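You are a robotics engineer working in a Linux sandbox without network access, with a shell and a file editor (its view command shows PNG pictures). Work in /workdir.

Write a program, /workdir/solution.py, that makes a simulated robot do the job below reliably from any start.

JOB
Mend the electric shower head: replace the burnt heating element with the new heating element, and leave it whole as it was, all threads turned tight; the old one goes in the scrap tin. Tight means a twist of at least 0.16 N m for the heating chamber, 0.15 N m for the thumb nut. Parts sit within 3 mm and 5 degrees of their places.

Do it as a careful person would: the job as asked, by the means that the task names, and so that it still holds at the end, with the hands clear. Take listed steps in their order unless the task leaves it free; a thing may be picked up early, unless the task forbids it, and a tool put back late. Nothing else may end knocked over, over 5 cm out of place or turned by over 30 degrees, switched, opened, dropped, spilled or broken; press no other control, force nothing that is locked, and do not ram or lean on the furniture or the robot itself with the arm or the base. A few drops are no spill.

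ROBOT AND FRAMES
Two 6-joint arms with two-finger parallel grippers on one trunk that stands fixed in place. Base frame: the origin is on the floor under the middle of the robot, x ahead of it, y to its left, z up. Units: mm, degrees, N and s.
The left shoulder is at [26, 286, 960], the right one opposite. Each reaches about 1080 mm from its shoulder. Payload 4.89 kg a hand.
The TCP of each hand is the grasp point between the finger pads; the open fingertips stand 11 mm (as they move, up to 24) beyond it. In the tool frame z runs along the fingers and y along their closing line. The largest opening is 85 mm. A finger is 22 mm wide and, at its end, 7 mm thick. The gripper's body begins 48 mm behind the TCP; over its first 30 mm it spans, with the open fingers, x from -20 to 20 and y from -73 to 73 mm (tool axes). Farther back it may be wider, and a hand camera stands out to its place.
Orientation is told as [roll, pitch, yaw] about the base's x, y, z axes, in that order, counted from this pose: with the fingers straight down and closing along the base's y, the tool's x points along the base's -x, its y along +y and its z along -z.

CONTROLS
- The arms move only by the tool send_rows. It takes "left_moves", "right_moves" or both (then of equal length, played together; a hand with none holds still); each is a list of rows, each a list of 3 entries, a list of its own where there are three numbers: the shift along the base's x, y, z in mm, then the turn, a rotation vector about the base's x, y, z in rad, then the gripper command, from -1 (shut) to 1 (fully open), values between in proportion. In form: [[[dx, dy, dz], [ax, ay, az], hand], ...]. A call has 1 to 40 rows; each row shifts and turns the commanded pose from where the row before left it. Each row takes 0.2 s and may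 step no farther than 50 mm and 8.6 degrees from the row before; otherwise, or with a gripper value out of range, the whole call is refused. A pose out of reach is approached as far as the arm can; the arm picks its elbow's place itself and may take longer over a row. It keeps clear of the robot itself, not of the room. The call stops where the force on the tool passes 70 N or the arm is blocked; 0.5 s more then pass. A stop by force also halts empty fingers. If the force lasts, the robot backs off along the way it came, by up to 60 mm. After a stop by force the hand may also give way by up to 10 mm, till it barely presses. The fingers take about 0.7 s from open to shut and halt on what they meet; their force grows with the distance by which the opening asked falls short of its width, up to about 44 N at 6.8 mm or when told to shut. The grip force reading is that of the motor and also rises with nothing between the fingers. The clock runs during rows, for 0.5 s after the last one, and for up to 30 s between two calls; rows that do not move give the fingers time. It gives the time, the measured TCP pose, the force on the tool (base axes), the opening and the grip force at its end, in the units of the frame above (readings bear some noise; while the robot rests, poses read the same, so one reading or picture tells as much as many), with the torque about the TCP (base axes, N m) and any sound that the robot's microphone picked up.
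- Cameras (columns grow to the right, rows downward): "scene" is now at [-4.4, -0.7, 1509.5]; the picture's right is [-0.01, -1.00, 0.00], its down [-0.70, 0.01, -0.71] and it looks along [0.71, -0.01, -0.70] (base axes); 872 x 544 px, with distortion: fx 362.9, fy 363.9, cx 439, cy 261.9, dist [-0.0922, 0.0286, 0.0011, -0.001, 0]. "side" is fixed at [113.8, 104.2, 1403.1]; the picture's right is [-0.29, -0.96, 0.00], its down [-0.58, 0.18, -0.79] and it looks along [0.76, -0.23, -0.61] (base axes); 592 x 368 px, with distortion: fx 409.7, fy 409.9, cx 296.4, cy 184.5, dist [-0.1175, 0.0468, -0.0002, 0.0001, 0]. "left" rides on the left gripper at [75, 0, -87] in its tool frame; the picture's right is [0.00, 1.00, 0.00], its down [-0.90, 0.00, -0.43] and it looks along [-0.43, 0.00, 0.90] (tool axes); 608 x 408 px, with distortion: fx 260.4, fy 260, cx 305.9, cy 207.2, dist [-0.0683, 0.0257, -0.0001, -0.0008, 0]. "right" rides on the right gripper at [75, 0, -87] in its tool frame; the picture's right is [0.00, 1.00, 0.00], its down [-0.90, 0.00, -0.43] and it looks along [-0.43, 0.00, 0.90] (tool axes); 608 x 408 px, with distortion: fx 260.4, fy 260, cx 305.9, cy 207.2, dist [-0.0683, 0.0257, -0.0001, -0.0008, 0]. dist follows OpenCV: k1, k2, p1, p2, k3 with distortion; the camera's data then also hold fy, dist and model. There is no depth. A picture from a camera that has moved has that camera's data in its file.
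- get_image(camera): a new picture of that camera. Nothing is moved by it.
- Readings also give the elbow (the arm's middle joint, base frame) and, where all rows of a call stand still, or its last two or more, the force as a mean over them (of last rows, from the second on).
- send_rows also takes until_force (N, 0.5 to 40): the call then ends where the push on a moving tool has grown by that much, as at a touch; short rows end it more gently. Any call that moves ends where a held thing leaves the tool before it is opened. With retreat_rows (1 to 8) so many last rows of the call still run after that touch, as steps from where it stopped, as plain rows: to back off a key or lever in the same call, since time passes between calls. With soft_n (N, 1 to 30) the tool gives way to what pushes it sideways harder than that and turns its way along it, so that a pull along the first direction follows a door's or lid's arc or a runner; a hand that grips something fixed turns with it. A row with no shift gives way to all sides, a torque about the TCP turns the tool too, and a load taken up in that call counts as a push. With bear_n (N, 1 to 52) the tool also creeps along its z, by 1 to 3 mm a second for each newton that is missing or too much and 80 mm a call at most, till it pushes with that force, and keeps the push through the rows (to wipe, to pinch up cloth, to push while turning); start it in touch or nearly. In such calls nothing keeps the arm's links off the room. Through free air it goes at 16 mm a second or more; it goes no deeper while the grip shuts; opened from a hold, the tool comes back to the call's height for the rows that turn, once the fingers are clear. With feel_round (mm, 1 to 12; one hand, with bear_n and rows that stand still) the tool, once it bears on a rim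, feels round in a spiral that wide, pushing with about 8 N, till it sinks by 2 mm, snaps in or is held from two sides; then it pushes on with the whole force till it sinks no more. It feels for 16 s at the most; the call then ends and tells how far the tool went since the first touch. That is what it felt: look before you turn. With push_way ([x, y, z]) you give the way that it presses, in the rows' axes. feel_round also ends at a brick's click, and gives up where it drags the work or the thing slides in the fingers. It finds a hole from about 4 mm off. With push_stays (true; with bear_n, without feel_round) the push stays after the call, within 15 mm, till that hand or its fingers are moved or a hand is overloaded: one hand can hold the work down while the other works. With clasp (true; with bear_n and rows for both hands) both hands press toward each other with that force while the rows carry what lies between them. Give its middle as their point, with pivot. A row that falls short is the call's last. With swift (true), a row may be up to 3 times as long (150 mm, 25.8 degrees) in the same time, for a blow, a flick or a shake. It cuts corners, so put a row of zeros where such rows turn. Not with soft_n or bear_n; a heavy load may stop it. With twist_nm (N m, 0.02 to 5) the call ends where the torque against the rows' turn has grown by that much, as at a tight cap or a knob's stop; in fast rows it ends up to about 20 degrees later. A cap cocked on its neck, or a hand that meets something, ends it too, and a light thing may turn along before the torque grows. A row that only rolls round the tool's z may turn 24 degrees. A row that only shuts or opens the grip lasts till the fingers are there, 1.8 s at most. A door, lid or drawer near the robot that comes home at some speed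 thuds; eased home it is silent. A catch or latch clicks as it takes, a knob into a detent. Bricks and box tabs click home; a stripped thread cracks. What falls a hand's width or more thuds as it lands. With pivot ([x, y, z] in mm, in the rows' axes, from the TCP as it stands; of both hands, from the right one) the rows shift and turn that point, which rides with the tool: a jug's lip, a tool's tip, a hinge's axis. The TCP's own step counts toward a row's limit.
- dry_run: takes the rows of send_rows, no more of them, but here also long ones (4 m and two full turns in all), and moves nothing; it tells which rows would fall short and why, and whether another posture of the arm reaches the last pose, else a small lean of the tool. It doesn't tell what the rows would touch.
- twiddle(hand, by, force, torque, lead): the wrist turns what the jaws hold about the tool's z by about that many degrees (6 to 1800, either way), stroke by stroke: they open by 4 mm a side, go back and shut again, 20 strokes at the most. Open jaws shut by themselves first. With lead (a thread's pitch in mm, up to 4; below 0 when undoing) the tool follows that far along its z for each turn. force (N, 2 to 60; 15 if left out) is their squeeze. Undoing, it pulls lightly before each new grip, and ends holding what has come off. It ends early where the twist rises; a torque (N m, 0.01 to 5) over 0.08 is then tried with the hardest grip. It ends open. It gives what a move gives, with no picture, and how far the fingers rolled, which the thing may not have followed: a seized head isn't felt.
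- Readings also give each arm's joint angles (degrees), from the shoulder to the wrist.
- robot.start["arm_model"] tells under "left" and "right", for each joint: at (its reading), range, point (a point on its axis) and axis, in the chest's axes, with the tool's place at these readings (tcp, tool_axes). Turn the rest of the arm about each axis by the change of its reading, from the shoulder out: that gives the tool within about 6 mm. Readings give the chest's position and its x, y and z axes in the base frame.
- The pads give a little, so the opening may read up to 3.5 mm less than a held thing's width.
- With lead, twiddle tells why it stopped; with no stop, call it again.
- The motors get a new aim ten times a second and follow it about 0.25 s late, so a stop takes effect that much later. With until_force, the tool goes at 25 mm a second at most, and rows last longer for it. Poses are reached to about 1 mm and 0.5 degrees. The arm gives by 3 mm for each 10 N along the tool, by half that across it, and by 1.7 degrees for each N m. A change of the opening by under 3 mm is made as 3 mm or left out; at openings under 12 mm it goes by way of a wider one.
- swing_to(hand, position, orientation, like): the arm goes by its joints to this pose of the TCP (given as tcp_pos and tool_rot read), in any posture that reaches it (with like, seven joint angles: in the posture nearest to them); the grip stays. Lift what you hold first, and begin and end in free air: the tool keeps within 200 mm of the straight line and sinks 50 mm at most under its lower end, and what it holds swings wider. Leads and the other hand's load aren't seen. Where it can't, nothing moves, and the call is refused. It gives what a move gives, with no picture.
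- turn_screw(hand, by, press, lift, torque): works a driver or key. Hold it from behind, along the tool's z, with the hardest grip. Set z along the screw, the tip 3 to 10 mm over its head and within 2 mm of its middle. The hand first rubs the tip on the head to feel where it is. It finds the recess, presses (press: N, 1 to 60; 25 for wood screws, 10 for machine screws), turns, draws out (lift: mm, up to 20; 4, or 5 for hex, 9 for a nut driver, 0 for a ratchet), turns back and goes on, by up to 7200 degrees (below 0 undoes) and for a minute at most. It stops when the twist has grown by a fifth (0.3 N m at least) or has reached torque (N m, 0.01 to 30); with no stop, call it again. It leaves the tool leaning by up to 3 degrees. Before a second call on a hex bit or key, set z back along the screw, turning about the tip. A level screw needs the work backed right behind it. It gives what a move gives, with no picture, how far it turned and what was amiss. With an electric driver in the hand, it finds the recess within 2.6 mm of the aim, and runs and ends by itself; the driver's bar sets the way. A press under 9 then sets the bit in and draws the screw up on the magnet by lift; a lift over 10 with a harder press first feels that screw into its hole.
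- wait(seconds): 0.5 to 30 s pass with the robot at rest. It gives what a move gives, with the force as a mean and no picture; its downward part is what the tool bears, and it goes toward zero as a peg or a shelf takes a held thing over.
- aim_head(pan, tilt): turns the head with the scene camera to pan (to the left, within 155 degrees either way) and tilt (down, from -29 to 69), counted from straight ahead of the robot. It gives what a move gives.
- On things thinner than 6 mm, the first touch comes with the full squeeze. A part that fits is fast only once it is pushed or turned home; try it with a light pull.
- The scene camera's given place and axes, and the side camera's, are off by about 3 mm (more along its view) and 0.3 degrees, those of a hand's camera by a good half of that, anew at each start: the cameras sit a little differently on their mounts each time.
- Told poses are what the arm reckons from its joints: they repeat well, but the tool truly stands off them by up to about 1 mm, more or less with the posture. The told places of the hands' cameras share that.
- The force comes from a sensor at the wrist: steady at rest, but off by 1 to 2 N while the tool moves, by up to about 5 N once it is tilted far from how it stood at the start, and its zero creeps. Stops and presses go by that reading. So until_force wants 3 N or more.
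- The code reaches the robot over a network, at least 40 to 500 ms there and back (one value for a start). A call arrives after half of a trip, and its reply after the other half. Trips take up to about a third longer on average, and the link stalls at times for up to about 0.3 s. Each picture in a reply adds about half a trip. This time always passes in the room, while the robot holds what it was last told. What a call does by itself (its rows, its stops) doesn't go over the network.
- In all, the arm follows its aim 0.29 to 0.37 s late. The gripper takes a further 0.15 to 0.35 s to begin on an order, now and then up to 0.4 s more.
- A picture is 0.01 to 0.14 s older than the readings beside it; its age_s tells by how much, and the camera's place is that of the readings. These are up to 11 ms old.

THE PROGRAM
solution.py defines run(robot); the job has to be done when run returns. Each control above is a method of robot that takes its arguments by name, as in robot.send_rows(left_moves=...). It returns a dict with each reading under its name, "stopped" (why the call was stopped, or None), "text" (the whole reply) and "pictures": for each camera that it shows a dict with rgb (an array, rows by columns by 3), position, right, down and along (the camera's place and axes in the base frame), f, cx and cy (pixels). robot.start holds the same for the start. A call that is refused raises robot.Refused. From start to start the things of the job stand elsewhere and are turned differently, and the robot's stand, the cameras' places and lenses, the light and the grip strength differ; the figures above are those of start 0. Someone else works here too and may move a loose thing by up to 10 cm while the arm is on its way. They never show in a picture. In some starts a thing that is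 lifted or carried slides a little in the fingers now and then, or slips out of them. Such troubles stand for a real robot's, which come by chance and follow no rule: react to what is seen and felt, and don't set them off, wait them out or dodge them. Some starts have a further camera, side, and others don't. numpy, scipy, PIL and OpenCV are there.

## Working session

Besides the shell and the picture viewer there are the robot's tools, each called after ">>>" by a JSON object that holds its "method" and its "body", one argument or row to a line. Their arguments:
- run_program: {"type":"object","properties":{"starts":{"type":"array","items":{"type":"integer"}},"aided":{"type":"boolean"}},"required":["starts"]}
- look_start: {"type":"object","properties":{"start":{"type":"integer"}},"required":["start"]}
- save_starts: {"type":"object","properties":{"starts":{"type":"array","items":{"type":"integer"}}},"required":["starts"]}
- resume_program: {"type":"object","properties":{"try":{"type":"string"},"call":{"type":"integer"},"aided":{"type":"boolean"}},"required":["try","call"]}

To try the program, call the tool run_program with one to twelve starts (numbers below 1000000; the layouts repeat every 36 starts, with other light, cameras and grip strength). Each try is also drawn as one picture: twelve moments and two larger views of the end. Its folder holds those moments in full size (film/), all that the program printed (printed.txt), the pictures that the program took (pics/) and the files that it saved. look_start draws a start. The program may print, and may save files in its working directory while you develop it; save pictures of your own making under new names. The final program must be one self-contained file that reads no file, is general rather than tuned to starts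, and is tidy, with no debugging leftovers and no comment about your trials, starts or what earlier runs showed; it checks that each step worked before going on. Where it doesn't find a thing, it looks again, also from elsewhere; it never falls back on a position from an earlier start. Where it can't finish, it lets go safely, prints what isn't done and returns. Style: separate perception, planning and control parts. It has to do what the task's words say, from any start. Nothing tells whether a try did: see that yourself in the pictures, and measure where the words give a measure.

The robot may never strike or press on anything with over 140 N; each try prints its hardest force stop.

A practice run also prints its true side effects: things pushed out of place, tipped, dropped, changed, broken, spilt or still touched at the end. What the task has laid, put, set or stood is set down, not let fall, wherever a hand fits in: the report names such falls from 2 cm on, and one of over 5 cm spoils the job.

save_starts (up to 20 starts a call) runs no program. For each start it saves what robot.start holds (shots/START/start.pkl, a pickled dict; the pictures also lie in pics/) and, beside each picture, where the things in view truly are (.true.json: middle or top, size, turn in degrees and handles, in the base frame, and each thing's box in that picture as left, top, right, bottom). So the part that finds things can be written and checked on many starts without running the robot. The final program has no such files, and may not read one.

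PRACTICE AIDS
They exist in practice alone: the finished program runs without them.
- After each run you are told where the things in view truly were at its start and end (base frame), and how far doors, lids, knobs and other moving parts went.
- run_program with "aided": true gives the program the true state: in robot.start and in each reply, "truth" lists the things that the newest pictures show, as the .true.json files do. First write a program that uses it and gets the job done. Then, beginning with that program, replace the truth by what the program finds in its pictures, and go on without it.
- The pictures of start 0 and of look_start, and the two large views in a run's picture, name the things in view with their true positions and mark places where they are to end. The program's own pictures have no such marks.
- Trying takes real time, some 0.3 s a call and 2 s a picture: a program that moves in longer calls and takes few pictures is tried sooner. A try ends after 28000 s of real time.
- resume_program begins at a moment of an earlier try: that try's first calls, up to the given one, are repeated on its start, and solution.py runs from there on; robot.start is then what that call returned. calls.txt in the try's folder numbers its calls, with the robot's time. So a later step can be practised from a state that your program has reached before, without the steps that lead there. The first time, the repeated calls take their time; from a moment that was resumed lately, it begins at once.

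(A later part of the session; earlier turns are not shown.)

```bash
cd /workdir && wc -l src/*.py dev/*.py && cat mk.sh && cat src/10_base.py src/20_things.py
```

```text
  118 src/10_base.py
  150 src/20_things.py
  167 src/30_see.py
  127 src/33_shape.py
  174 src/35_find.py
   65 src/38_table.py
  101 src/40_kin.py
  134 src/45_plan.py
  150 src/50_control.py
  381 src/60_job.py
   26 dev/aided.py
   14 dev/catch.py
   20 dev/exp1.py
   52 dev/log.py
 1679 total
#!/bin/bash
# mk.sh [dev files...]
cd /workdir; cat src/*.py > solution.py; for f in "$@"; do cat dev/$f.py >> solution.py; done; python3 -m py_compile solution.py && wc -l solution.py
"""Mend the electric shower head: swap its burnt heating element for the new one.

The left hand holds the shower head by its inlet pipe. The right hand unscrews the thumb nut, lays
the loose parts out on the table, unscrews the heating chamber, swaps the elements and builds the
head up again. Units are mm, degrees, N and N m, in the robot's base frame.

Parts of this file: geometry, the things of the job, perception, planning, control, the job.
"""
from copy import copy
from dataclasses import dataclass, field
from itertools import product

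import cv2
import numpy as np
from scipy import ndimage
from scipy.optimize import least_squares
from scipy.spatial.distance import cdist
from scipy.spatial.transform import Rotation

# ======================================================================================
# Geometry
# ======================================================================================

UP = np.array([0.0, 0.0, 1.0])
FINGERS_DOWN = np.diag([-1.0, 1.0, -1.0])
WRIST_RANGE = 166.0     # how far the last joint is turned either way


def turn(axis, degrees):
    """Rotation matrix about an axis."""
    axis = np.asarray(axis, float)
    return Rotation.from_rotvec(axis / np.linalg.norm(axis) * np.radians(degrees)).as_matrix()


def tool_axes(yaw, pitch=0.0, roll=0.0):
    """The tool's x, y and z axes (as columns) for an orientation as the robot tells it."""
    return Rotation.from_euler("xyz", [roll, pitch, yaw], degrees=True).as_matrix() @ FINGERS_DOWN


def heading(degrees):
    """Level unit vector (x, y)."""
    return np.array([np.cos(np.radians(degrees)), np.sin(np.radians(degrees))])


def bearing(vector):
    return float(np.degrees(np.arctan2(vector[1], vector[0])))


def wrap(degrees, period=360.0):
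    return (degrees + period / 2) % period - period / 2


def at(xy, z):
    return np.array([xy[0], xy[1], z], float)


def distance(a, b):
    """Distance as seen from above."""
    return float(np.hypot(a[0] - b[0], a[1] - b[1]))


def ring(radius, z, count=24):
    angles = np.linspace(0, 2 * np.pi, count, endpoint=False)
    return np.stack([radius * np.cos(angles), radius * np.sin(angles), np.full(count, float(z))], 1)


def grid(centre, half_x, half_y, step):
    x, y = np.meshgrid(np.arange(-half_x, half_x + 1e-6, step), np.arange(-half_y, half_y + 1e-6, step), indexing="ij")
    return np.stack([x + centre[0], y + centre[1]], -1)


def finger_reach(opening):
    """How far the fingertips stand beyond the TCP: they swing forward as they shut."""
    return float(np.sqrt(57.0 ** 2 - (opening / 2 - 5.4) ** 2) - 32.3)


@dataclass(frozen=True, eq=False)
class Pose:
    """Where the TCP is, and the tool's axes (as columns)."""
    position: np.ndarray
    axes: np.ndarray

    @classmethod
    def upright(cls, xy, z, yaw):
        return cls(at(xy, z), tool_axes(yaw))

    @property
    def yaw(self):
        return bearing(self.axes[:, 1]) - 90.0

    def point(self, local):
        return self.position + np.asarray(local, float) @ self.axes.T

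    def local(self, point):
        return (point - self.position) @ self.axes

    def shifted(self, shift):
        return Pose(self.position + shift, self.axes)

    def raised(self, height):
        return self.shifted(UP * height)

    def advanced(self, length):
        """Shifted along the fingers."""
        return self.shifted(self.axes[:, 2] * length)

    def turned(self, axis, degrees, pivot):
        rotation = turn(axis, degrees)
        return Pose(pivot + rotation @ (self.position - pivot), rotation @ self.axes)


class Failure(Exception):
    """The job cannot be finished."""


class Setback(Exception):
    """Something was not as expected, and the step has to be tried afresh."""


# ======================================================================================
# The things of the job
# ======================================================================================

TABLE_Z = 740.0
PIPE_HEIGHT, PIPE_RADIUS, PIPE_START, PIPE_END = 28.0, 10.5, 64.0, 106.0
PIPE_GRIP, PIPE_OPENING = 84.0, 40.0
BODY_RADIUS, BODY_HEIGHT = 50.0, 50.0
STUD_RADIUS, STUD_TOP = 4.0, 116.0
SOCKET_TOP, RING_TOP = 22.0, 26.0
BLOCK_SIDE, BLOCK_BASE, BLOCK_STEP, BLOCK_TOP, ELEMENT_IN_BLOCK = 69.5, 8.0, 44.0, 20.0, 9.0
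TIN_LENGTH, TIN_WIDTH, TIN_RIM, TIN_FLOOR = 120.0, 90.0, 32.0, 3.5
CLUTTER_HEIGHT = 90.0
LEAFLET_AREA, LEAFLET_HEIGHT, LEAFLET_SLOPE = 200.0 ** 2, 275.0, 2.0     # it leans away from its front edge


@dataclass(frozen=True)
class Part:
    """A round part of the shower head. Heights are counted from its own foot."""
    name: str
    steps: tuple            # its outline, as (radius, from height, to height) of stacked cylinders
    seat: float             # height of its foot over the table when it is fitted
    width: float            # diameter where the fingers take it
    tips: float             # height of the fingertips when they hold it
    squeeze: float = 0.0    # opening asked of the fingers while they hold it
    pitch: float = 0.0      # of its thread
    thread: float = 0.0     # how far it rises before it leaves its thread
    least_twist: float = 0.0
    twist: float = 0.0      # what it is tightened to

    @property
    def radius(self):
        return max(step[0] for step in self.steps)

    @property
    def height(self):
        return max(step[2] for step in self.steps)

    @property
    def hang(self):
        """How far its foot is beyond the TCP when it is held."""
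        return self.tips + finger_reach(self.width)


NUT = Part("thumb nut", ((12.8, 0, 14),), seat=106, width=25.3, tips=2.0,
           pitch=1.25, thread=8.0, least_twist=0.15, twist=0.24)
SEAL = Part("seal ring", ((11.4, 0, 8),), seat=98, width=22.9, tips=2.0, squeeze=18.0)
FACE = Part("spray face", ((50, 0, 18), (47.5, 18, 36), (14.3, 36, 48)), seat=50, width=28.7, tips=38.5)
SIEVE = Part("sieve disc", ((32, 0, 3), (10.8, 3, 14)), seat=70, width=21.5, tips=5.5)
CHAMBER = Part("heating chamber", ((24, 0, 58), (STUD_RADIUS, 58, 104)), seat=12, width=47.5, tips=44.0,
               pitch=3.0, thread=6.0, least_twist=0.16, twist=0.27)
OLD = Part("burnt heating element", ((7, 0, 9), (12.4, 9, 53)), seat=13, width=24.8, tips=38.0)
NEW = Part("new heating element", OLD.steps, seat=13, width=24.8, tips=38.0)
PARTS = (NUT, SEAL, FACE, SIEVE, CHAMBER, OLD, NEW)


@dataclass(eq=False)
class Spot:
    """Where a thing stands on the table, and how it is turned."""
    xy: np.ndarray
    yaw: float = 0.0

    @property
    def pose(self):
        return Pose(at(self.xy, TABLE_Z), turn(UP, self.yaw))

    def point(self, along, across, height):
        return self.pose.point((along, across, height))

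    def move_to(self, other):
        """Take another's place. Returns how far a point a hand's width from the middle has come by that, at most."""
        shift = distance(self.xy, other.xy) + abs(wrap(other.yaw - self.yaw))
        self.xy, self.yaw = other.xy, other.yaw
        return shift


@dataclass(eq=False)
class Grasp:
    """How a part sits in the fingers: along them, with its foot at a point of the tool's frame."""
    part: Part
    foot: np.ndarray

    @classmethod
    def centred(cls, part):
        return cls(part, np.array([0.0, 0.0, part.hang]))

    def pose(self, tool):
        """The part's own pose, for a pose of the tool."""
        return Pose(tool.point(self.foot), tool.axes @ FINGERS_DOWN)

    def tool_pose(self, foot, axes):
        """The tool's pose, with these axes, that puts the foot there."""
        return Pose(foot - axes @ self.foot, axes)

    def upright(self, xy, height, yaw):
        """The tool's pose that stands the part upright with its foot so high over the table."""
        return self.tool_pose(at(xy, TABLE_Z + height), tool_axes(yaw))

    def balls(self):
        """Balls (x, y, z, radius in the tool's frame) that cover the part."""
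        balls = []
        for radius, low, high in self.part.steps:
            size = min(radius, 8.0)
            for height in np.linspace(low + size, max(high - size, low + size), 1 + int((high - low) / 16)):
                balls += [(*centre, size + 1.0) for centre in ring(radius - size, -height, 1 + int(radius / 3)) + self.foot]
        return np.array(balls)


@dataclass(eq=False)
class Layout:
    """All that is known of the table and the things on it. The head's yaw is the way its pipe points."""
    table: object = None
    head: Spot = None
    block: Spot = None
    tin: Spot = None
    fitted: list = field(default_factory=lambda: [OLD, CHAMBER, SIEVE, FACE, SEAL, NUT])
    laid: dict = field(default_factory=dict)
    spare_in_block: bool = True

    @property
    def head_top(self):
        return max([BODY_HEIGHT] + [part.seat + part.height for part in self.fitted])

    def spots(self):
        return [spot for spot in (self.head, self.block, self.tin, *self.laid.values()) if spot]

    def obstacles(self, but=()):
        """Upright cylinders (x, y, radius, top) that cover all things, but for those named."""
        def stack(xy, foot, part):
            return [(*xy, radius, TABLE_Z + foot + high) for radius, _, high in part.steps if part not in but]

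        def post(spot, along, across, radius, height):
            return (*spot.point(along, across, 0)[:2], radius, TABLE_Z + height)

        posts = [post(self.head, 0, 0, BODY_RADIUS, BODY_HEIGHT), post(self.head, -60, 0, 16, 36)]
        if "pipe" not in but:
            posts += [post(self.head, along, 0, 14, PIPE_HEIGHT + 13) for along in (56, 70, 84, 98)]
        for part in self.fitted:
            posts += stack(self.head.xy, part.seat, part)
        for part, spot in self.laid.items():
            posts += stack(spot.xy, 0, part)
        posts += [post(self.block, 0, 0, BLOCK_SIDE * 0.71, BLOCK_BASE), post(self.block, 0, 0, BLOCK_STEP * 0.71, BLOCK_TOP)]
        if self.spare_in_block:
            posts += stack(self.block.xy, ELEMENT_IN_BLOCK, NEW)
        for side in (-0.5, 0.5):
            for share in np.linspace(-0.5, 0.5, 15):
                posts += [post(self.tin, share * TIN_LENGTH, side * TIN_WIDTH, 3, TIN_RIM),
                          post(self.tin, side * TIN_LENGTH, share * TIN_WIDTH, 3, TIN_RIM)]
        return np.concatenate([posts, self.table.clutter])
```

```bash
cd /workdir && cat src/30_see.py src/33_shape.py
```

```text
# ======================================================================================
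# Perception
# ======================================================================================

FAINT_EDGE = 0.014      # change of colour for each pixel that grain and noise stay under


def ramp(values, low, high):
    """0 at low and 1 at high, whichever of them is the larger."""
    return np.clip((values - low) / (high - low), 0.0, 1.0)


class View:
    """One picture with its camera, its colours and the pixels that the robot itself hides."""

    def __init__(self, picture, arms, hand=None):
        """arms maps each hand to (pose, opening, ball centres, ball radii); hand is the one it rides on."""
        self.rgb = np.asarray(picture["rgb"], np.float32) / 255
        self.focal = np.array([picture["f"], picture.get("fy", picture["f"])])
        self.middle = np.array([picture["cx"], picture["cy"]])
        self.dist = np.array(picture.get("dist", np.zeros(5)), float)
        self.told_position = np.array(picture["position"], float)
        self.told_axes = np.array([picture["right"], picture["down"], picture["along"]], float).T
        self.position, self.axes = self.told_position, self.told_axes
        self.arms, self.hand = arms, hand
        self.tool = arms[hand][0] if hand else None
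        self.in_the_way = ()
        self._maps = {}

    def correct(self, mount):
        """Apply the error of the camera's mount: a shift and a rotation vector in the tool's axes."""
        self.position = self.told_position + self.tool.axes @ mount[:3]
        self.axes = Rotation.from_rotvec(self.tool.axes @ mount[3:]).as_matrix() @ self.told_axes
        return self

    def _masked_anew(self, **changes):
        view = copy(self)
        vars(view).update(changes, _maps={name: image for name, image in self._maps.items() if name != "clear"})
        return view

    def close_up(self):
        """The view of what the hand holds, which the other arm does not hide."""
        return self._masked_anew(arms={self.hand: self.arms[self.hand]})

    def past(self, grasp):
        """The view of what lies beyond a held part."""
        pose = grasp.pose(self.tool)
        return self._masked_anew(in_the_way=[pose.point(np.concatenate([ring(radius + 1, low), ring(radius + 1, high)]))
                                             for radius, low, high in grasp.part.steps])

    def pixel_size(self, point):
        return float(np.linalg.norm(point - self.position) / self.focal[0])

    def in_picture(self, point, margin):
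        """Whether a point is in the field of view, or within some mm of it."""
        return bool(np.all(np.abs(self.project(point) - self.middle) < self.middle + margin / self.pixel_size(point)))

    def project(self, points):
        """Pixels of points; those far outside the field of view come out far outside the picture."""
        local = (np.asarray(points, float) - self.position) @ self.axes
        depth = np.maximum(local[..., 2], 1e-3)
        x, y = local[..., 0] / depth, local[..., 1] / depth
        r2 = np.minimum(x * x + y * y, 3.0)
        k1, k2, p1, p2, k3 = self.dist
        gain = 1 + r2 * (k1 + r2 * (k2 + r2 * k3))
        x, y = np.clip(x, -9, 9), np.clip(y, -9, 9)
        bent = np.stack([x * gain + 2 * p1 * x * y + p2 * (r2 + 2 * x * x),
                         y * gain + p1 * (r2 + 2 * y * y) + 2 * p2 * x * y], -1)
        return bent * self.focal + self.middle

    def rays(self, pixels):
        matrix = np.array([[self.focal[0], 0, self.middle[0]], [0, self.focal[1], self.middle[1]], [0, 0, 1]])
        flat = cv2.undistortPointsIter(np.asarray(pixels, float).reshape(-1, 1, 2), matrix, self.dist,
                                       None, None, (3, 30, 1e-7)).reshape(-1, 2)
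        return np.column_stack([flat, np.ones(len(flat))]) @ self.axes.T

    def on_level(self, pixels, z):
        """Where the rays of these pixels meet the level z."""
        rays = self.rays(pixels)
        return self.position + rays * ((z - self.position[2]) / rays[:, 2:])

    @staticmethod
    def read(image, pixels):
        """Values of an image between its pixels; zero outside it."""
        shape = pixels.shape[:-1]
        flat = pixels.reshape(-1, 2).astype(np.float32)
        flat = np.concatenate([flat, np.zeros((-len(flat) % 1024, 2), np.float32)]).reshape(-1, 1024, 2)
        values = cv2.remap(image, flat, None, cv2.INTER_LINEAR, borderMode=cv2.BORDER_CONSTANT)
        return values.reshape((-1,) + image.shape[2:])[:int(np.prod(shape))].reshape(shape + image.shape[2:])

    def map(self, name):
        """An image that tells for each pixel how far it is 'clear' of the robot or of some colour, or its 'slant'."""
        if name not in self._maps:
            self._maps.update({"clear": self._clear, "slant": self._slant}.get(name, self._colours)())
        return self._maps[name]

    def _slant(self):
        """The way in which the colour changes, as a vector of twice the angle that is short where it is faint."""
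        smooth = cv2.GaussianBlur(np.sqrt(self.rgb + 0.02), (0, 0), 0.7)
        dx, dy = (cv2.Sobel(smooth, -1, *order, scale=1 / 8) for order in ((1, 0), (0, 1)))
        xx, yy, xy = (cv2.GaussianBlur((a * b).sum(2), (0, 0), 0.8) for a, b in ((dx, dx), (dy, dy), (dx, dy)))
        return dict(slant=np.dstack([xx - yy, 2 * xy]) / (xx + yy + FAINT_EDGE ** 2)[..., None])

    def edges_near(self, pixels, normals, reach):
        """Along each normal, the offset of the sharpest change of colour within reach, and how plain it is."""
        offsets = np.arange(-reach - 1.0, reach + 1.01, 0.25)
        across = pixels[:, None] + normals[:, None] * offsets[:, None]
        along = normals[:, None, ::-1] * (1, -1)
        colours = np.mean([self.read(self.rgb, across + along * side) for side in (-1.0, 0.0, 1.0)], 0)
        change = np.linalg.norm(ndimage.gaussian_filter1d(colours, 2.2, axis=1, order=1, mode="nearest"), axis=2) * 4
        peaks = (change[:, 1:-1] > change[:, :-2]) & (change[:, 1:-1] >= change[:, 2:]) & (np.abs(offsets[1:-1]) <= reach)
        best = np.argmax(peaks * change[:, 1:-1] * np.exp(-(offsets[1:-1] / reach) ** 2), 1)
        rows = np.arange(len(best))
        before, top, after = (change[rows, best + step] for step in range(3))
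        between = 0.125 * (after - before) / np.maximum(2 * top - before - after, 1e-9)
        plain = peaks[rows, best] * ramp(top, FAINT_EDGE, 4 * FAINT_EDGE) * (self.read(self.map("clear"), pixels) > 0.99)
        return offsets[best + 1] + np.clip(between, -0.25, 0.25), plain

    def _colours(self):
        hue, sat, val = cv2.split(cv2.cvtColor(cv2.GaussianBlur(self.rgb, (0, 0), 0.7), cv2.COLOR_RGB2HSV))
        hue = wrap(hue - 90) + 90

        def hues(low, high, soft):
            return ramp(hue, low - soft, low) * ramp(hue, high + soft, high)

        maps = dict(
            wood=hues(24.5, 46, 3) * ramp(sat, 0.18, 0.27) * ramp(sat, 0.74, 0.64) * ramp(val, 0.15, 0.28),
            floor=hues(13, 22, 3) * ramp(sat, 0.55, 0.68),
            white=ramp(sat, 0.30, 0.16) * ramp(val, 0.35, 0.6),
            red=hues(-12, 10, 5) * ramp(sat, 0.30, 0.48) * ramp(val, 0.06, 0.14),
            blue=hues(195, 235, 10) * ramp(sat, 0.25, 0.42) * ramp(val, 0.08, 0.16),
            grey=ramp(sat, 0.30, 0.18), hue=hue, value=val)
        return {name: image.astype(np.float32) for name, image in maps.items()}

    def _clear(self):
        clear = np.ones(self.rgb.shape[:2], np.uint8)
        solids = list(self.in_the_way)
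        for hand, (pose, opening, centres, radii) in self.arms.items():
            if hand == self.hand:
                solids += [pose.point(corners) for corners in gripper_solids(opening)]
            else:
                solids += [self._outline(centre, radius + 3) for centre, radius in zip(centres, radii)]
        for points in solids:
            points = points[(points - self.position) @ self.axes[:, 2] > 5]
            if len(points) > 2:
                cv2.fillConvexPoly(clear, cv2.convexHull(np.round(self.project(points)).astype(np.int32)), 0)
        return dict(clear=cv2.erode(clear, np.ones((5, 5)), borderValue=0).astype(np.float32))

    def _outline(self, centre, radius):
        sight = centre - self.position
        across = np.linalg.svd(sight[None])[2][1:]
        return centre + ring(radius * 1.08, 0, 12)[:, :2] @ across


def gripper_solids(opening):
    """Corners (tool frame) of convex pieces that cover the gripper as its own camera sees it."""
    half, tip = opening / 2, finger_reach(opening)

    def plate(outline, x=11.0):
        return np.array([(x, y, z) for y, z in outline], float)

    pad = [(y, z) for y in (half, half + 7.5) for z in (tip - 3, tip - 38)]
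    heel = [(half + 6, tip - 11), (half + 11.5, tip - 13), (half + 15, tip - 45), (half, tip - 45)]
    links = [(half - 1, tip - 42), (half + 32, tip - 44), (half + 34, tip - 52), (max(63, half + 34), -62), (min(half - 2, 16), -62)]
    fingers = [np.concatenate([plate(pad), plate(pad, -9.0)]), plate(heel), plate(links)]
    return [plate(product((-30, 30), (-52, -66)))] + [piece * (1, side, 1) for piece in fingers for side in (1, -1)]


@dataclass(frozen=True, eq=False)
class Turned:
    """A round piece. Its profile of (radius, height) goes up the outside and inward over the top."""
    profile: tuple
    place: Pose = Pose(np.zeros(3), np.eye(3))

    def lifted(self, height):
        return Turned(self.profile, self.place.raised(height))

    def strokes(self, eye):
        """Short pieces (n by 2 by 3) of the rims and outlines that show from there."""
        profile, eye = np.array(self.profile, float), self.place.local(eye)
        runs = np.diff(profile, axis=0)
        normals = runs[:, ::-1] * (1, -1) / np.linalg.norm(runs, axis=1, keepdims=True)
        toward, far, strokes = np.arctan2(eye[1], eye[0]), np.hypot(*eye[:2]), []

        def spot(radius, z, angle):
            return np.stack(np.broadcast_arrays(radius * np.cos(toward + angle), radius * np.sin(toward + angle), z), -1)

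        for (radius, z), below, above in zip(profile[1:], normals, normals[1:]):
            angles = np.linspace(0, 2 * np.pi, int(14 + 1.6 * radius), endpoint=False)
            lower, upper = (n[0] * (far * np.cos(angles) - radius) + n[1] * (eye[2] - z) > 0 for n in (below, above))
            convex = below[0] * above[1] > below[1] * above[0]
            shown = convex & ((lower != upper) | (lower & upper & (below @ above < 0.6)))
            strokes.append(spot(radius, z, angles[shown, None] + (-0.02, 0.02)))
        for start, run, normal in zip(profile, runs, normals):
            cosine = (start[0] - normal[1] * (eye[2] - start[1]) / max(normal[0], 1e-6)) / max(far, 1e-6)
            count = int(np.linalg.norm(run) / 4)
            if normal[0] > 0.3 and abs(cosine) < 1 and count:
                points = start + run * ((np.arange(count)[:, None, None] + [[0.45], [0.55]]) / count)
                strokes += [spot(points[..., 0], points[..., 1], side * np.arccos(cosine)) for side in (-1, 1)]
        return self.place.point(np.concatenate(strokes))

    def hides(self, points, eye):
        """Which of some points lie behind this piece."""
        points, eye = self.place.local(points), self.place.local(eye)
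        hidden = np.zeros(len(points), bool)
        for start, end in zip(self.profile, self.profile[1:]):
            for radius, z in np.linspace(start, end, 2 + int((end[1] - start[1]) / 5)) if end[1] > start[1] else ():
                share = (z - points[:, 2]) / (eye[2] - points[:, 2])
                crossing = points[:, :2] + share[:, None] * (eye[:2] - points[:, :2])
                hidden |= (share > 1e-3) & (share < 1) & (np.linalg.norm(crossing, axis=1) < radius - 0.4)
        return hidden


@dataclass(frozen=True, eq=False)
class Oblong:
    """A level rectangular edge without its corners. With a depth, the lower edges of its near sides show too."""
    length: float
    width: float
    z: float
    corner: float = 1.5
    depth: float = 0.0

    def strokes(self, eye):
        strokes = []
        for axis, side in product((0, 1), (-1, 1)):
            aside, half = np.roll((self.length / 2, self.width / 2), axis)
            heights = [self.z] + [self.z - self.depth] * bool(self.depth and side * eye[axis] > aside + 0.1 * eye[2])
            for z, along in product(heights, np.linspace(self.corner - half, half - self.corner, int(3 + half / 3))):
                strokes.append([(*np.roll((side * aside, along + step), axis), z) for step in (-0.2, 0.2)])
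        return np.array(strokes)

    def hides(self, points, eye):
        return np.zeros(len(points), bool)


@dataclass(frozen=True, eq=False)
class Shape:
    """How a thing looks: its pieces, the hindmost first, and pieces in front of them whose edges do not count."""
    pieces: tuple
    screens: tuple = ()
    period: float = 0.0     # the turn after which it looks the same again, unless it is round

    def strokes(self, view, pose):
        """Short pieces of the edges that a view shows of the thing in a pose, in the thing's own frame."""
        eye, strokes = pose.local(view.position), np.zeros((0, 2, 3))
        for piece in self.pieces + self.screens:
            if piece not in self.screens:
                strokes = np.concatenate([strokes, piece.strokes(eye)])
            strokes = strokes[~piece.hides(strokes.mean(1), eye)]
        return strokes


def drum(radius, low, high, hole=0.0):
    return Turned(((0, low), (radius, low), (radius, high), (hole, high)) + (((hole, high - 3),) if hole else ()))


PIPE = Turned(((13, 52), (13, 62.4), (PIPE_RADIUS, 62.4), (PIPE_RADIUS, PIPE_END), (0, PIPE_END)),
              Pose(UP * PIPE_HEIGHT, turn((0, 1, 0), 90)))
BODY_WALL = ((0, 0), (44, 0), (49.7, 12), (50.3, 26), (50.3, BODY_HEIGHT))
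FACE_WALL = ((48.8, 18), (47.1, 35.6), (0, 35.6))
FACE_HUB = drum(14.3, 36, 47.8, 4.7)
ELEMENT = (drum(12.2, 9, 41), drum(12.3, 41, 53))
SHAPES = {
    NUT: Shape((drum(12.9, 0, 14, 4.5),)),
    SEAL: Shape((drum(11.4, 0, 8, 4.8),)),
    FACE: Shape((Turned(((0, 0), (50.2, 0)) + FACE_WALL), FACE_HUB)),
    SIEVE: Shape((drum(32, 0, 2.6), drum(11, 2.6, 14, 4.8))),
    CHAMBER: Shape((drum(23.9, 0, 58), drum(3.8, 58, 103.5))),
    OLD: Shape(ELEMENT), NEW: Shape(ELEMENT)}
SEATED_SHAPES = {**SHAPES, FACE: Shape((Turned(FACE_WALL), FACE_HUB))}
SPARE = Shape(tuple(piece.lifted(ELEMENT_IN_BLOCK) for piece in ELEMENT))
BLOCK = Shape((Oblong(BLOCK_SIDE, BLOCK_SIDE, BLOCK_BASE), Oblong(BLOCK_STEP, BLOCK_STEP, BLOCK_TOP)) + SPARE.pieces, period=90)
SLOT = Shape((Oblong(15.5, 9.3, BLOCK_TOP),), period=180)
TIN = Shape((Oblong(TIN_LENGTH - 1, TIN_WIDTH - 1, TIN_RIM, corner=12, depth=TIN_RIM - 1),), period=180)


def head_shape(fitted):
    """The shower head, without its pipe, with some of its parts on it."""
    def on_seat(part, count=None):
        return tuple(piece.lifted(part.seat) for piece in SHAPES[part].pieces[:count] if part in fitted)

    if FACE in fitted:
        wall = BODY_WALL + tuple((radius, z + FACE.seat) for radius, z in FACE_WALL)
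        pieces = (Turned(wall), FACE_HUB.lifted(FACE.seat)) + on_seat(SEAL) + on_seat(NUT)
    else:
        pieces = (Turned(BODY_WALL + ((46.8, BODY_HEIGHT), (46.8, BODY_HEIGHT - 5))),)
        if CHAMBER in fitted:
            pieces += on_seat(CHAMBER, 1) + on_seat(SIEVE)
        else:
            pieces += (drum(19.5, RING_TOP - 12, RING_TOP, 15.5),) + on_seat(OLD) + on_seat(NEW)
    if CHAMBER in fitted and NUT not in fitted:
        pieces += (drum(3.8, max([SIEVE.seat] + [part.seat + part.height for part in fitted if part is not CHAMBER]), STUD_TOP - 0.5),)
    return Shape(pieces)
```

```bash
cd /workdir && cat src/35_find.py src/38_table.py
```

```text
TILE = 60.0         # side of the squares in which the table is searched
LIKE = 0.48         # least share of a shape's edges that a picture of the thing bears out


def normals_of(ends):
    """Unit normals of strokes that are given by the pixels of their ends."""
    normals = (ends[:, 1] - ends[:, 0])[:, ::-1] * (1, -1)
    return normals / np.maximum(np.linalg.norm(normals, axis=1, keepdims=True), 1e-9)


def edge_scores(view, shape, pose, shifts=np.zeros((1, 3)), most=1000, in_sight=0.35):
    """For each shift of a pose, the share of the shape's edges that a view bears out."""
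    strokes = pose.point(shape.strokes(view, pose))
    strokes = strokes[::1 + len(strokes) // most]
    x, y = normals_of(view.project(strokes)).T
    pixels = view.project(strokes.mean(1) + shifts[:, None])
    clear = view.read(view.map("clear"), pixels)
    agreement = np.sum(view.read(view.map("slant"), pixels) * np.stack([x * x - y * y, 2 * x * y], 1), -1)
    return (clear * agreement).sum(1) / np.maximum(clear.sum(1), max(in_sight * len(strokes), 18))


def fit_edges(views, shape, place, guess, spread, reaches=(2.5, 1.5)):
    """The values, near a guess, for which the shape's edges lie best on those seen; place(values, view) is its pose."""
    values = guess = np.array(guess, float)
    for reach in reaches:
        seen = []
        for view in views:
            pose = place(values, view)
            strokes = shape.strokes(view, pose)
            ends = view.project(pose.point(strokes))
            normals = normals_of(ends)
            offsets, plain = view.edges_near(ends.mean(1), normals, reach)
            seen.append((view, strokes.mean(1), ends.mean(1) + normals * offsets[:, None], normals * plain[:, None]))

        def misfit(trial):
            misses = [np.sum((view.project(place(trial, view).point(points)) - pixels) * normals, 1)
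                      for view, points, pixels, normals in seen]
            misses = np.concatenate(misses) / 0.4
            return np.concatenate([misses / (1 + misses ** 2) ** 0.4, (trial - guess) / spread])

        values = least_squares(misfit, values, x_scale=spread, xtol=1e-6, ftol=1e-5).x
    return values


def fit_spot(view, shape, spot, spread=(4.0, 4.0, 4.0)):
    values = fit_edges([view], shape, lambda values, _: Spot(values[:2], values[2]).pose, [*spot.xy, spot.yaw], spread)
    return Spot(values[:2], values[2])


def level(places):
    return np.insert(np.reshape(places, (-1, 2)), 2, 0, axis=1)


def match(view, shape, guess, in_sight=0.35):
    """The shape's best fit to a view within a few pixels of a guess, however it is turned, as (score, spot)."""
    pixel = view.pixel_size(guess.point(0, 0, 30))
    shifts = level(grid((0, 0), 6 + 2 * pixel, 6 + 2 * pixel, 1.3 * pixel))
    turns = np.arange(-shape.period / 2, shape.period / 2, 2.5 * pixel + 1) if shape.period else [0.0]
    scores = np.array([edge_scores(view, shape, Spot(guess.xy, guess.yaw + by).pose, shifts, 300, in_sight) for by in turns])
    best_turn, best_shift = np.unravel_index(np.argmax(scores), scores.shape)
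    spot = fit_spot(view, shape, Spot(guess.xy + shifts[best_shift, :2], guess.yaw + turns[best_turn]))
    return edge_scores(view, shape, spot.pose, in_sight=in_sight)[0], spot


def best_of(places, scores, count):
    """The places with the highest scores, none close to another."""
    scores, found = scores.copy(), []
    while len(found) < count and scores.max(initial=0) > 0.1:
        found.append(places[np.argmax(scores)])
        scores[np.linalg.norm(places - found[-1], axis=1) < 15] = 0
    return found


def places_by_edges(view, shape, tiles, count=4):
    """Where, in some square tiles of the table, a view is most like a round shape."""
    places, scores = [np.zeros((0, 2))], [np.zeros(0)]
    for middle in tiles:
        if view.in_picture(at(middle, TABLE_Z), TILE):
            shifts = level(grid((0, 0), TILE / 2, TILE / 2, 1.6 * view.pixel_size(at(middle, TABLE_Z + 30))))
            places.append(middle + shifts[:, :2])
            scores.append(edge_scores(view, shape, Spot(middle).pose, shifts, 90, 0.6))
    return best_of(np.concatenate(places), np.concatenate(scores), count)


def red_places(view, tiles, count=3):
    """Where, in some square tiles of the table, a view shows a red patch of the tin's size."""
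    places = np.reshape([grid(middle, TILE / 2, TILE / 2, 3.0) for middle in tiles], (-1, 2))

    def share(*rings):
        points = np.concatenate([ring(radius, TABLE_Z + z, 12) for radius, z in rings])
        return view.read(view.map("red"), view.project(level(places)[:, None] + points)).mean(1)

    return best_of(places, share((20, TIN_RIM), (40, TIN_RIM), (54, TIN_RIM)) - share((85, 10)), count)


def find_near(view, shape, guess):
    """Where a thing is, if that is within a few mm of a guess, else None."""
    score, spot = match(view, shape, guess)
    return spot if score > LIKE else None


def find_within(views, shape, tiles, others=()):
    """Where a thing is in some tiles of the table, but not at other things' places; None if it is not seen."""
    found = []
    for view in views:
        places = red_places(view, tiles) if shape is TIN else places_by_edges(view, SPARE if shape is BLOCK else shape, tiles)
        matches = [match(view, shape, Spot(xy), 0.6) for xy in places if all(distance(xy, other) > 25 for other in others)]
        found += [(score, spot, view) for score, spot in matches if score > LIKE - 0.04]

    def support(spot):
        return sum(max([score - 0.35 for score, each, seen_in in found if seen_in is view and distance(each.xy, spot.xy) < 50],
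                       default=0) for view in views)

    def worth(entry):
        score, spot, view = entry
        return support(spot) + score - 0.05 * view.pixel_size(spot.point(0, 0, 0))

    return max(found, key=worth)[1] if found else None


def with_pipe(fitted):
    return Shape((PIPE,) + head_shape(fitted).pieces)


def find_pipe(view, head, fitted):
    """The head's place with the way its pipe points, or None if the pipe is not seen."""
    shape = Shape((PIPE,), screens=head_shape(fitted).pieces[:1])
    yaws = np.arange(-180.0, 180.0, 1.5)
    scores = [edge_scores(view, shape, Spot(head.xy, yaw).pose, in_sight=0.6)[0] for yaw in yaws]
    return fit_spot(view, with_pipe(fitted), Spot(head.xy, yaws[np.argmax(scores)])) if max(scores) > LIKE else None


def calibrate(views, head, fitted):
    """From views of the head from all round: its place, and the error of the hand camera's mount."""
    def place(values, view):
        view.correct(values[3:])
        return Spot(values[:2], values[2]).pose

    values = fit_edges(views, with_pipe(fitted), place, [*head.xy, head.yaw] + [0.0] * 6,
                       np.array([5, 5, 5, 1.6, 1.6, 2.5, 0.003, 0.003, 0.003]), reaches=(4.0, 2.5, 1.5, 1.5))
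    return Spot(values[:2], values[2]), values[3:]


def find_held(view, grasp):
    """How a part sits in the fingers now, given how it sat before, or None if it is not seen there."""
    view, shape, slides = view.close_up(), SHAPES[grasp.part], np.arange(-12.0, 12.1, 0.5)
    scores = edge_scores(view, shape, grasp.pose(view.tool), slides[:, None] * view.tool.axes[:, 2])
    if scores.max() < 0.7 * LIKE:
        return None
    foot = grasp.foot + (0, 0, slides[np.argmax(scores - 0.008 * np.abs(slides))])
    return Grasp(grasp.part, fit_edges([view], shape, lambda foot, _: Grasp(grasp.part, foot).pose(view.tool),
                                       foot, np.array([0.2, 0.15, 2.0])))


def find_seated(view, head, part):
    """How far over its seat in the head a part is, or None if it is not seen there."""
    shape, rises = SEATED_SHAPES[part], np.arange(-3.0, 14.1, 0.5)
    pose = head.pose.raised(part.seat)
    scores = edge_scores(view, shape, pose, rises[:, None] * UP)
    values = fit_edges([view], shape, lambda shift, _: pose.shifted(shift), UP * rises[np.argmax(scores)], np.array([0.2, 0.2, 2.0]))
    return float(values[2]), edge_scores(view, shape, pose.shifted(values))[0]


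def area_in_tin(view, tin):
    """How much of the tin's floor, in square mm, is covered by something that is not red."""
    cells = grid((0, 0), TIN_LENGTH / 2 - 6, TIN_WIDTH / 2 - 6, 1.0)
    low, high = (view.project(tin.pose.point(np.insert(cells, 2, z, axis=2))) for z in (15.0, TIN_RIM))
    behind_wall = cv2.convexHull(high.reshape(-1, 2).astype(np.float32))
    inside = np.zeros(view.rgb.shape[:2], np.float32)
    cv2.fillConvexPoly(inside, np.round(behind_wall).astype(np.int32), 1.0)
    covered = view.read(inside * view.map("clear") * (1 - view.map("red")), low) > 0.6
    return float(ndimage.binary_opening(covered, iterations=3).sum())


def depth_behind_front(cells):
    """How far each cell of a patch lies behind the longest of its sides that face the robot."""
    hull = cv2.approxPolyDP(cv2.convexHull(cells.astype(np.float32)), 20.0, True)[:, 0]
    sides = np.roll(hull, -1, 0) - hull
    inward = sides[:, ::-1] * (-1, 1) / np.linalg.norm(sides, axis=1, keepdims=True)
    front = np.argmax(np.linalg.norm(sides, axis=1) * (np.sum(inward * hull, 1) > 0))
    return np.maximum((cells - hull[front]) @ inward[front], 0)


class TableMap:
    """Where the table is bare, and where something tall stands on it."""
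    STEP = 5.0
    CELLS = grid((725, -175), 525, 975, STEP)

    def __init__(self):
        self.wood = np.zeros(self.CELLS.shape[:2])
        self.floor = np.zeros(self.CELLS.shape[:2])
        self.top = self.room = None
        self.clutter = np.zeros((0, 4))

    def add(self, view):
        pixels = view.project(np.dstack([self.CELLS, np.full(self.wood.shape, TABLE_Z)]))
        seen = view.read(view.map("clear"), pixels)
        self.wood += view.read(view.map("wood"), pixels) * seen
        self.floor += view.read(view.map("floor"), pixels) * seen

    def outline(self):
        """Find the table's top: the hull of the largest stretch of wood."""
        bare = ndimage.uniform_filter(((self.wood > 0.6) & (self.wood > self.floor)).astype(float), 3) > 0.5
        labels, count = ndimage.label(ndimage.binary_opening(bare, iterations=3))
        if not count:
            raise Failure("the table is not in sight")
        self.bare = labels == 1 + np.argmax(np.bincount(labels.ravel())[1:])
        top = np.zeros(self.bare.shape, np.uint8)
        cv2.fillConvexPoly(top, cv2.convexHull(np.argwhere(self.bare)[:, ::-1].astype(np.int32)), 1)
        self.top = top > 0

    def sort_out(self, known):
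        """Note as clutter (x, y, radius, top) what covers the table, but for known (xy, radius) things."""
        covered = self.top & ~self.bare
        for xy, radius in known:
            covered &= np.linalg.norm(self.CELLS - xy, axis=2) > radius
        covered = ndimage.binary_opening(covered, iterations=2)
        self.room = ndimage.distance_transform_edt(self.top & ~covered) * self.STEP
        labels, count = ndimage.label(covered)
        posts = [np.zeros((0, 4))]
        for label in range(1, count + 1):
            patch = labels == label
            cells = self.CELLS[::3, ::3][patch[::3, ::3]]
            heights = np.full(len(cells), CLUTTER_HEIGHT)
            if patch.sum() * self.STEP ** 2 > LEAFLET_AREA:
                heights = np.minimum(heights + LEAFLET_SLOPE * depth_behind_front(cells), LEAFLET_HEIGHT)
            posts.append(np.column_stack([cells, np.full(len(cells), 12.0), TABLE_Z + heights]))
        self.clutter = np.concatenate(posts)

    def room_at(self, places):
        """Distance from each place to the table's edge or to clutter."""
        index = (np.reshape(places, (-1, 2)) - self.CELLS[0, 0]) / self.STEP
        return ndimage.map_coordinates(self.room, index.T, order=1)

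    def places(self, step=1):
        return self.CELLS[::step, ::step][self.top[::step, ::step]]
```

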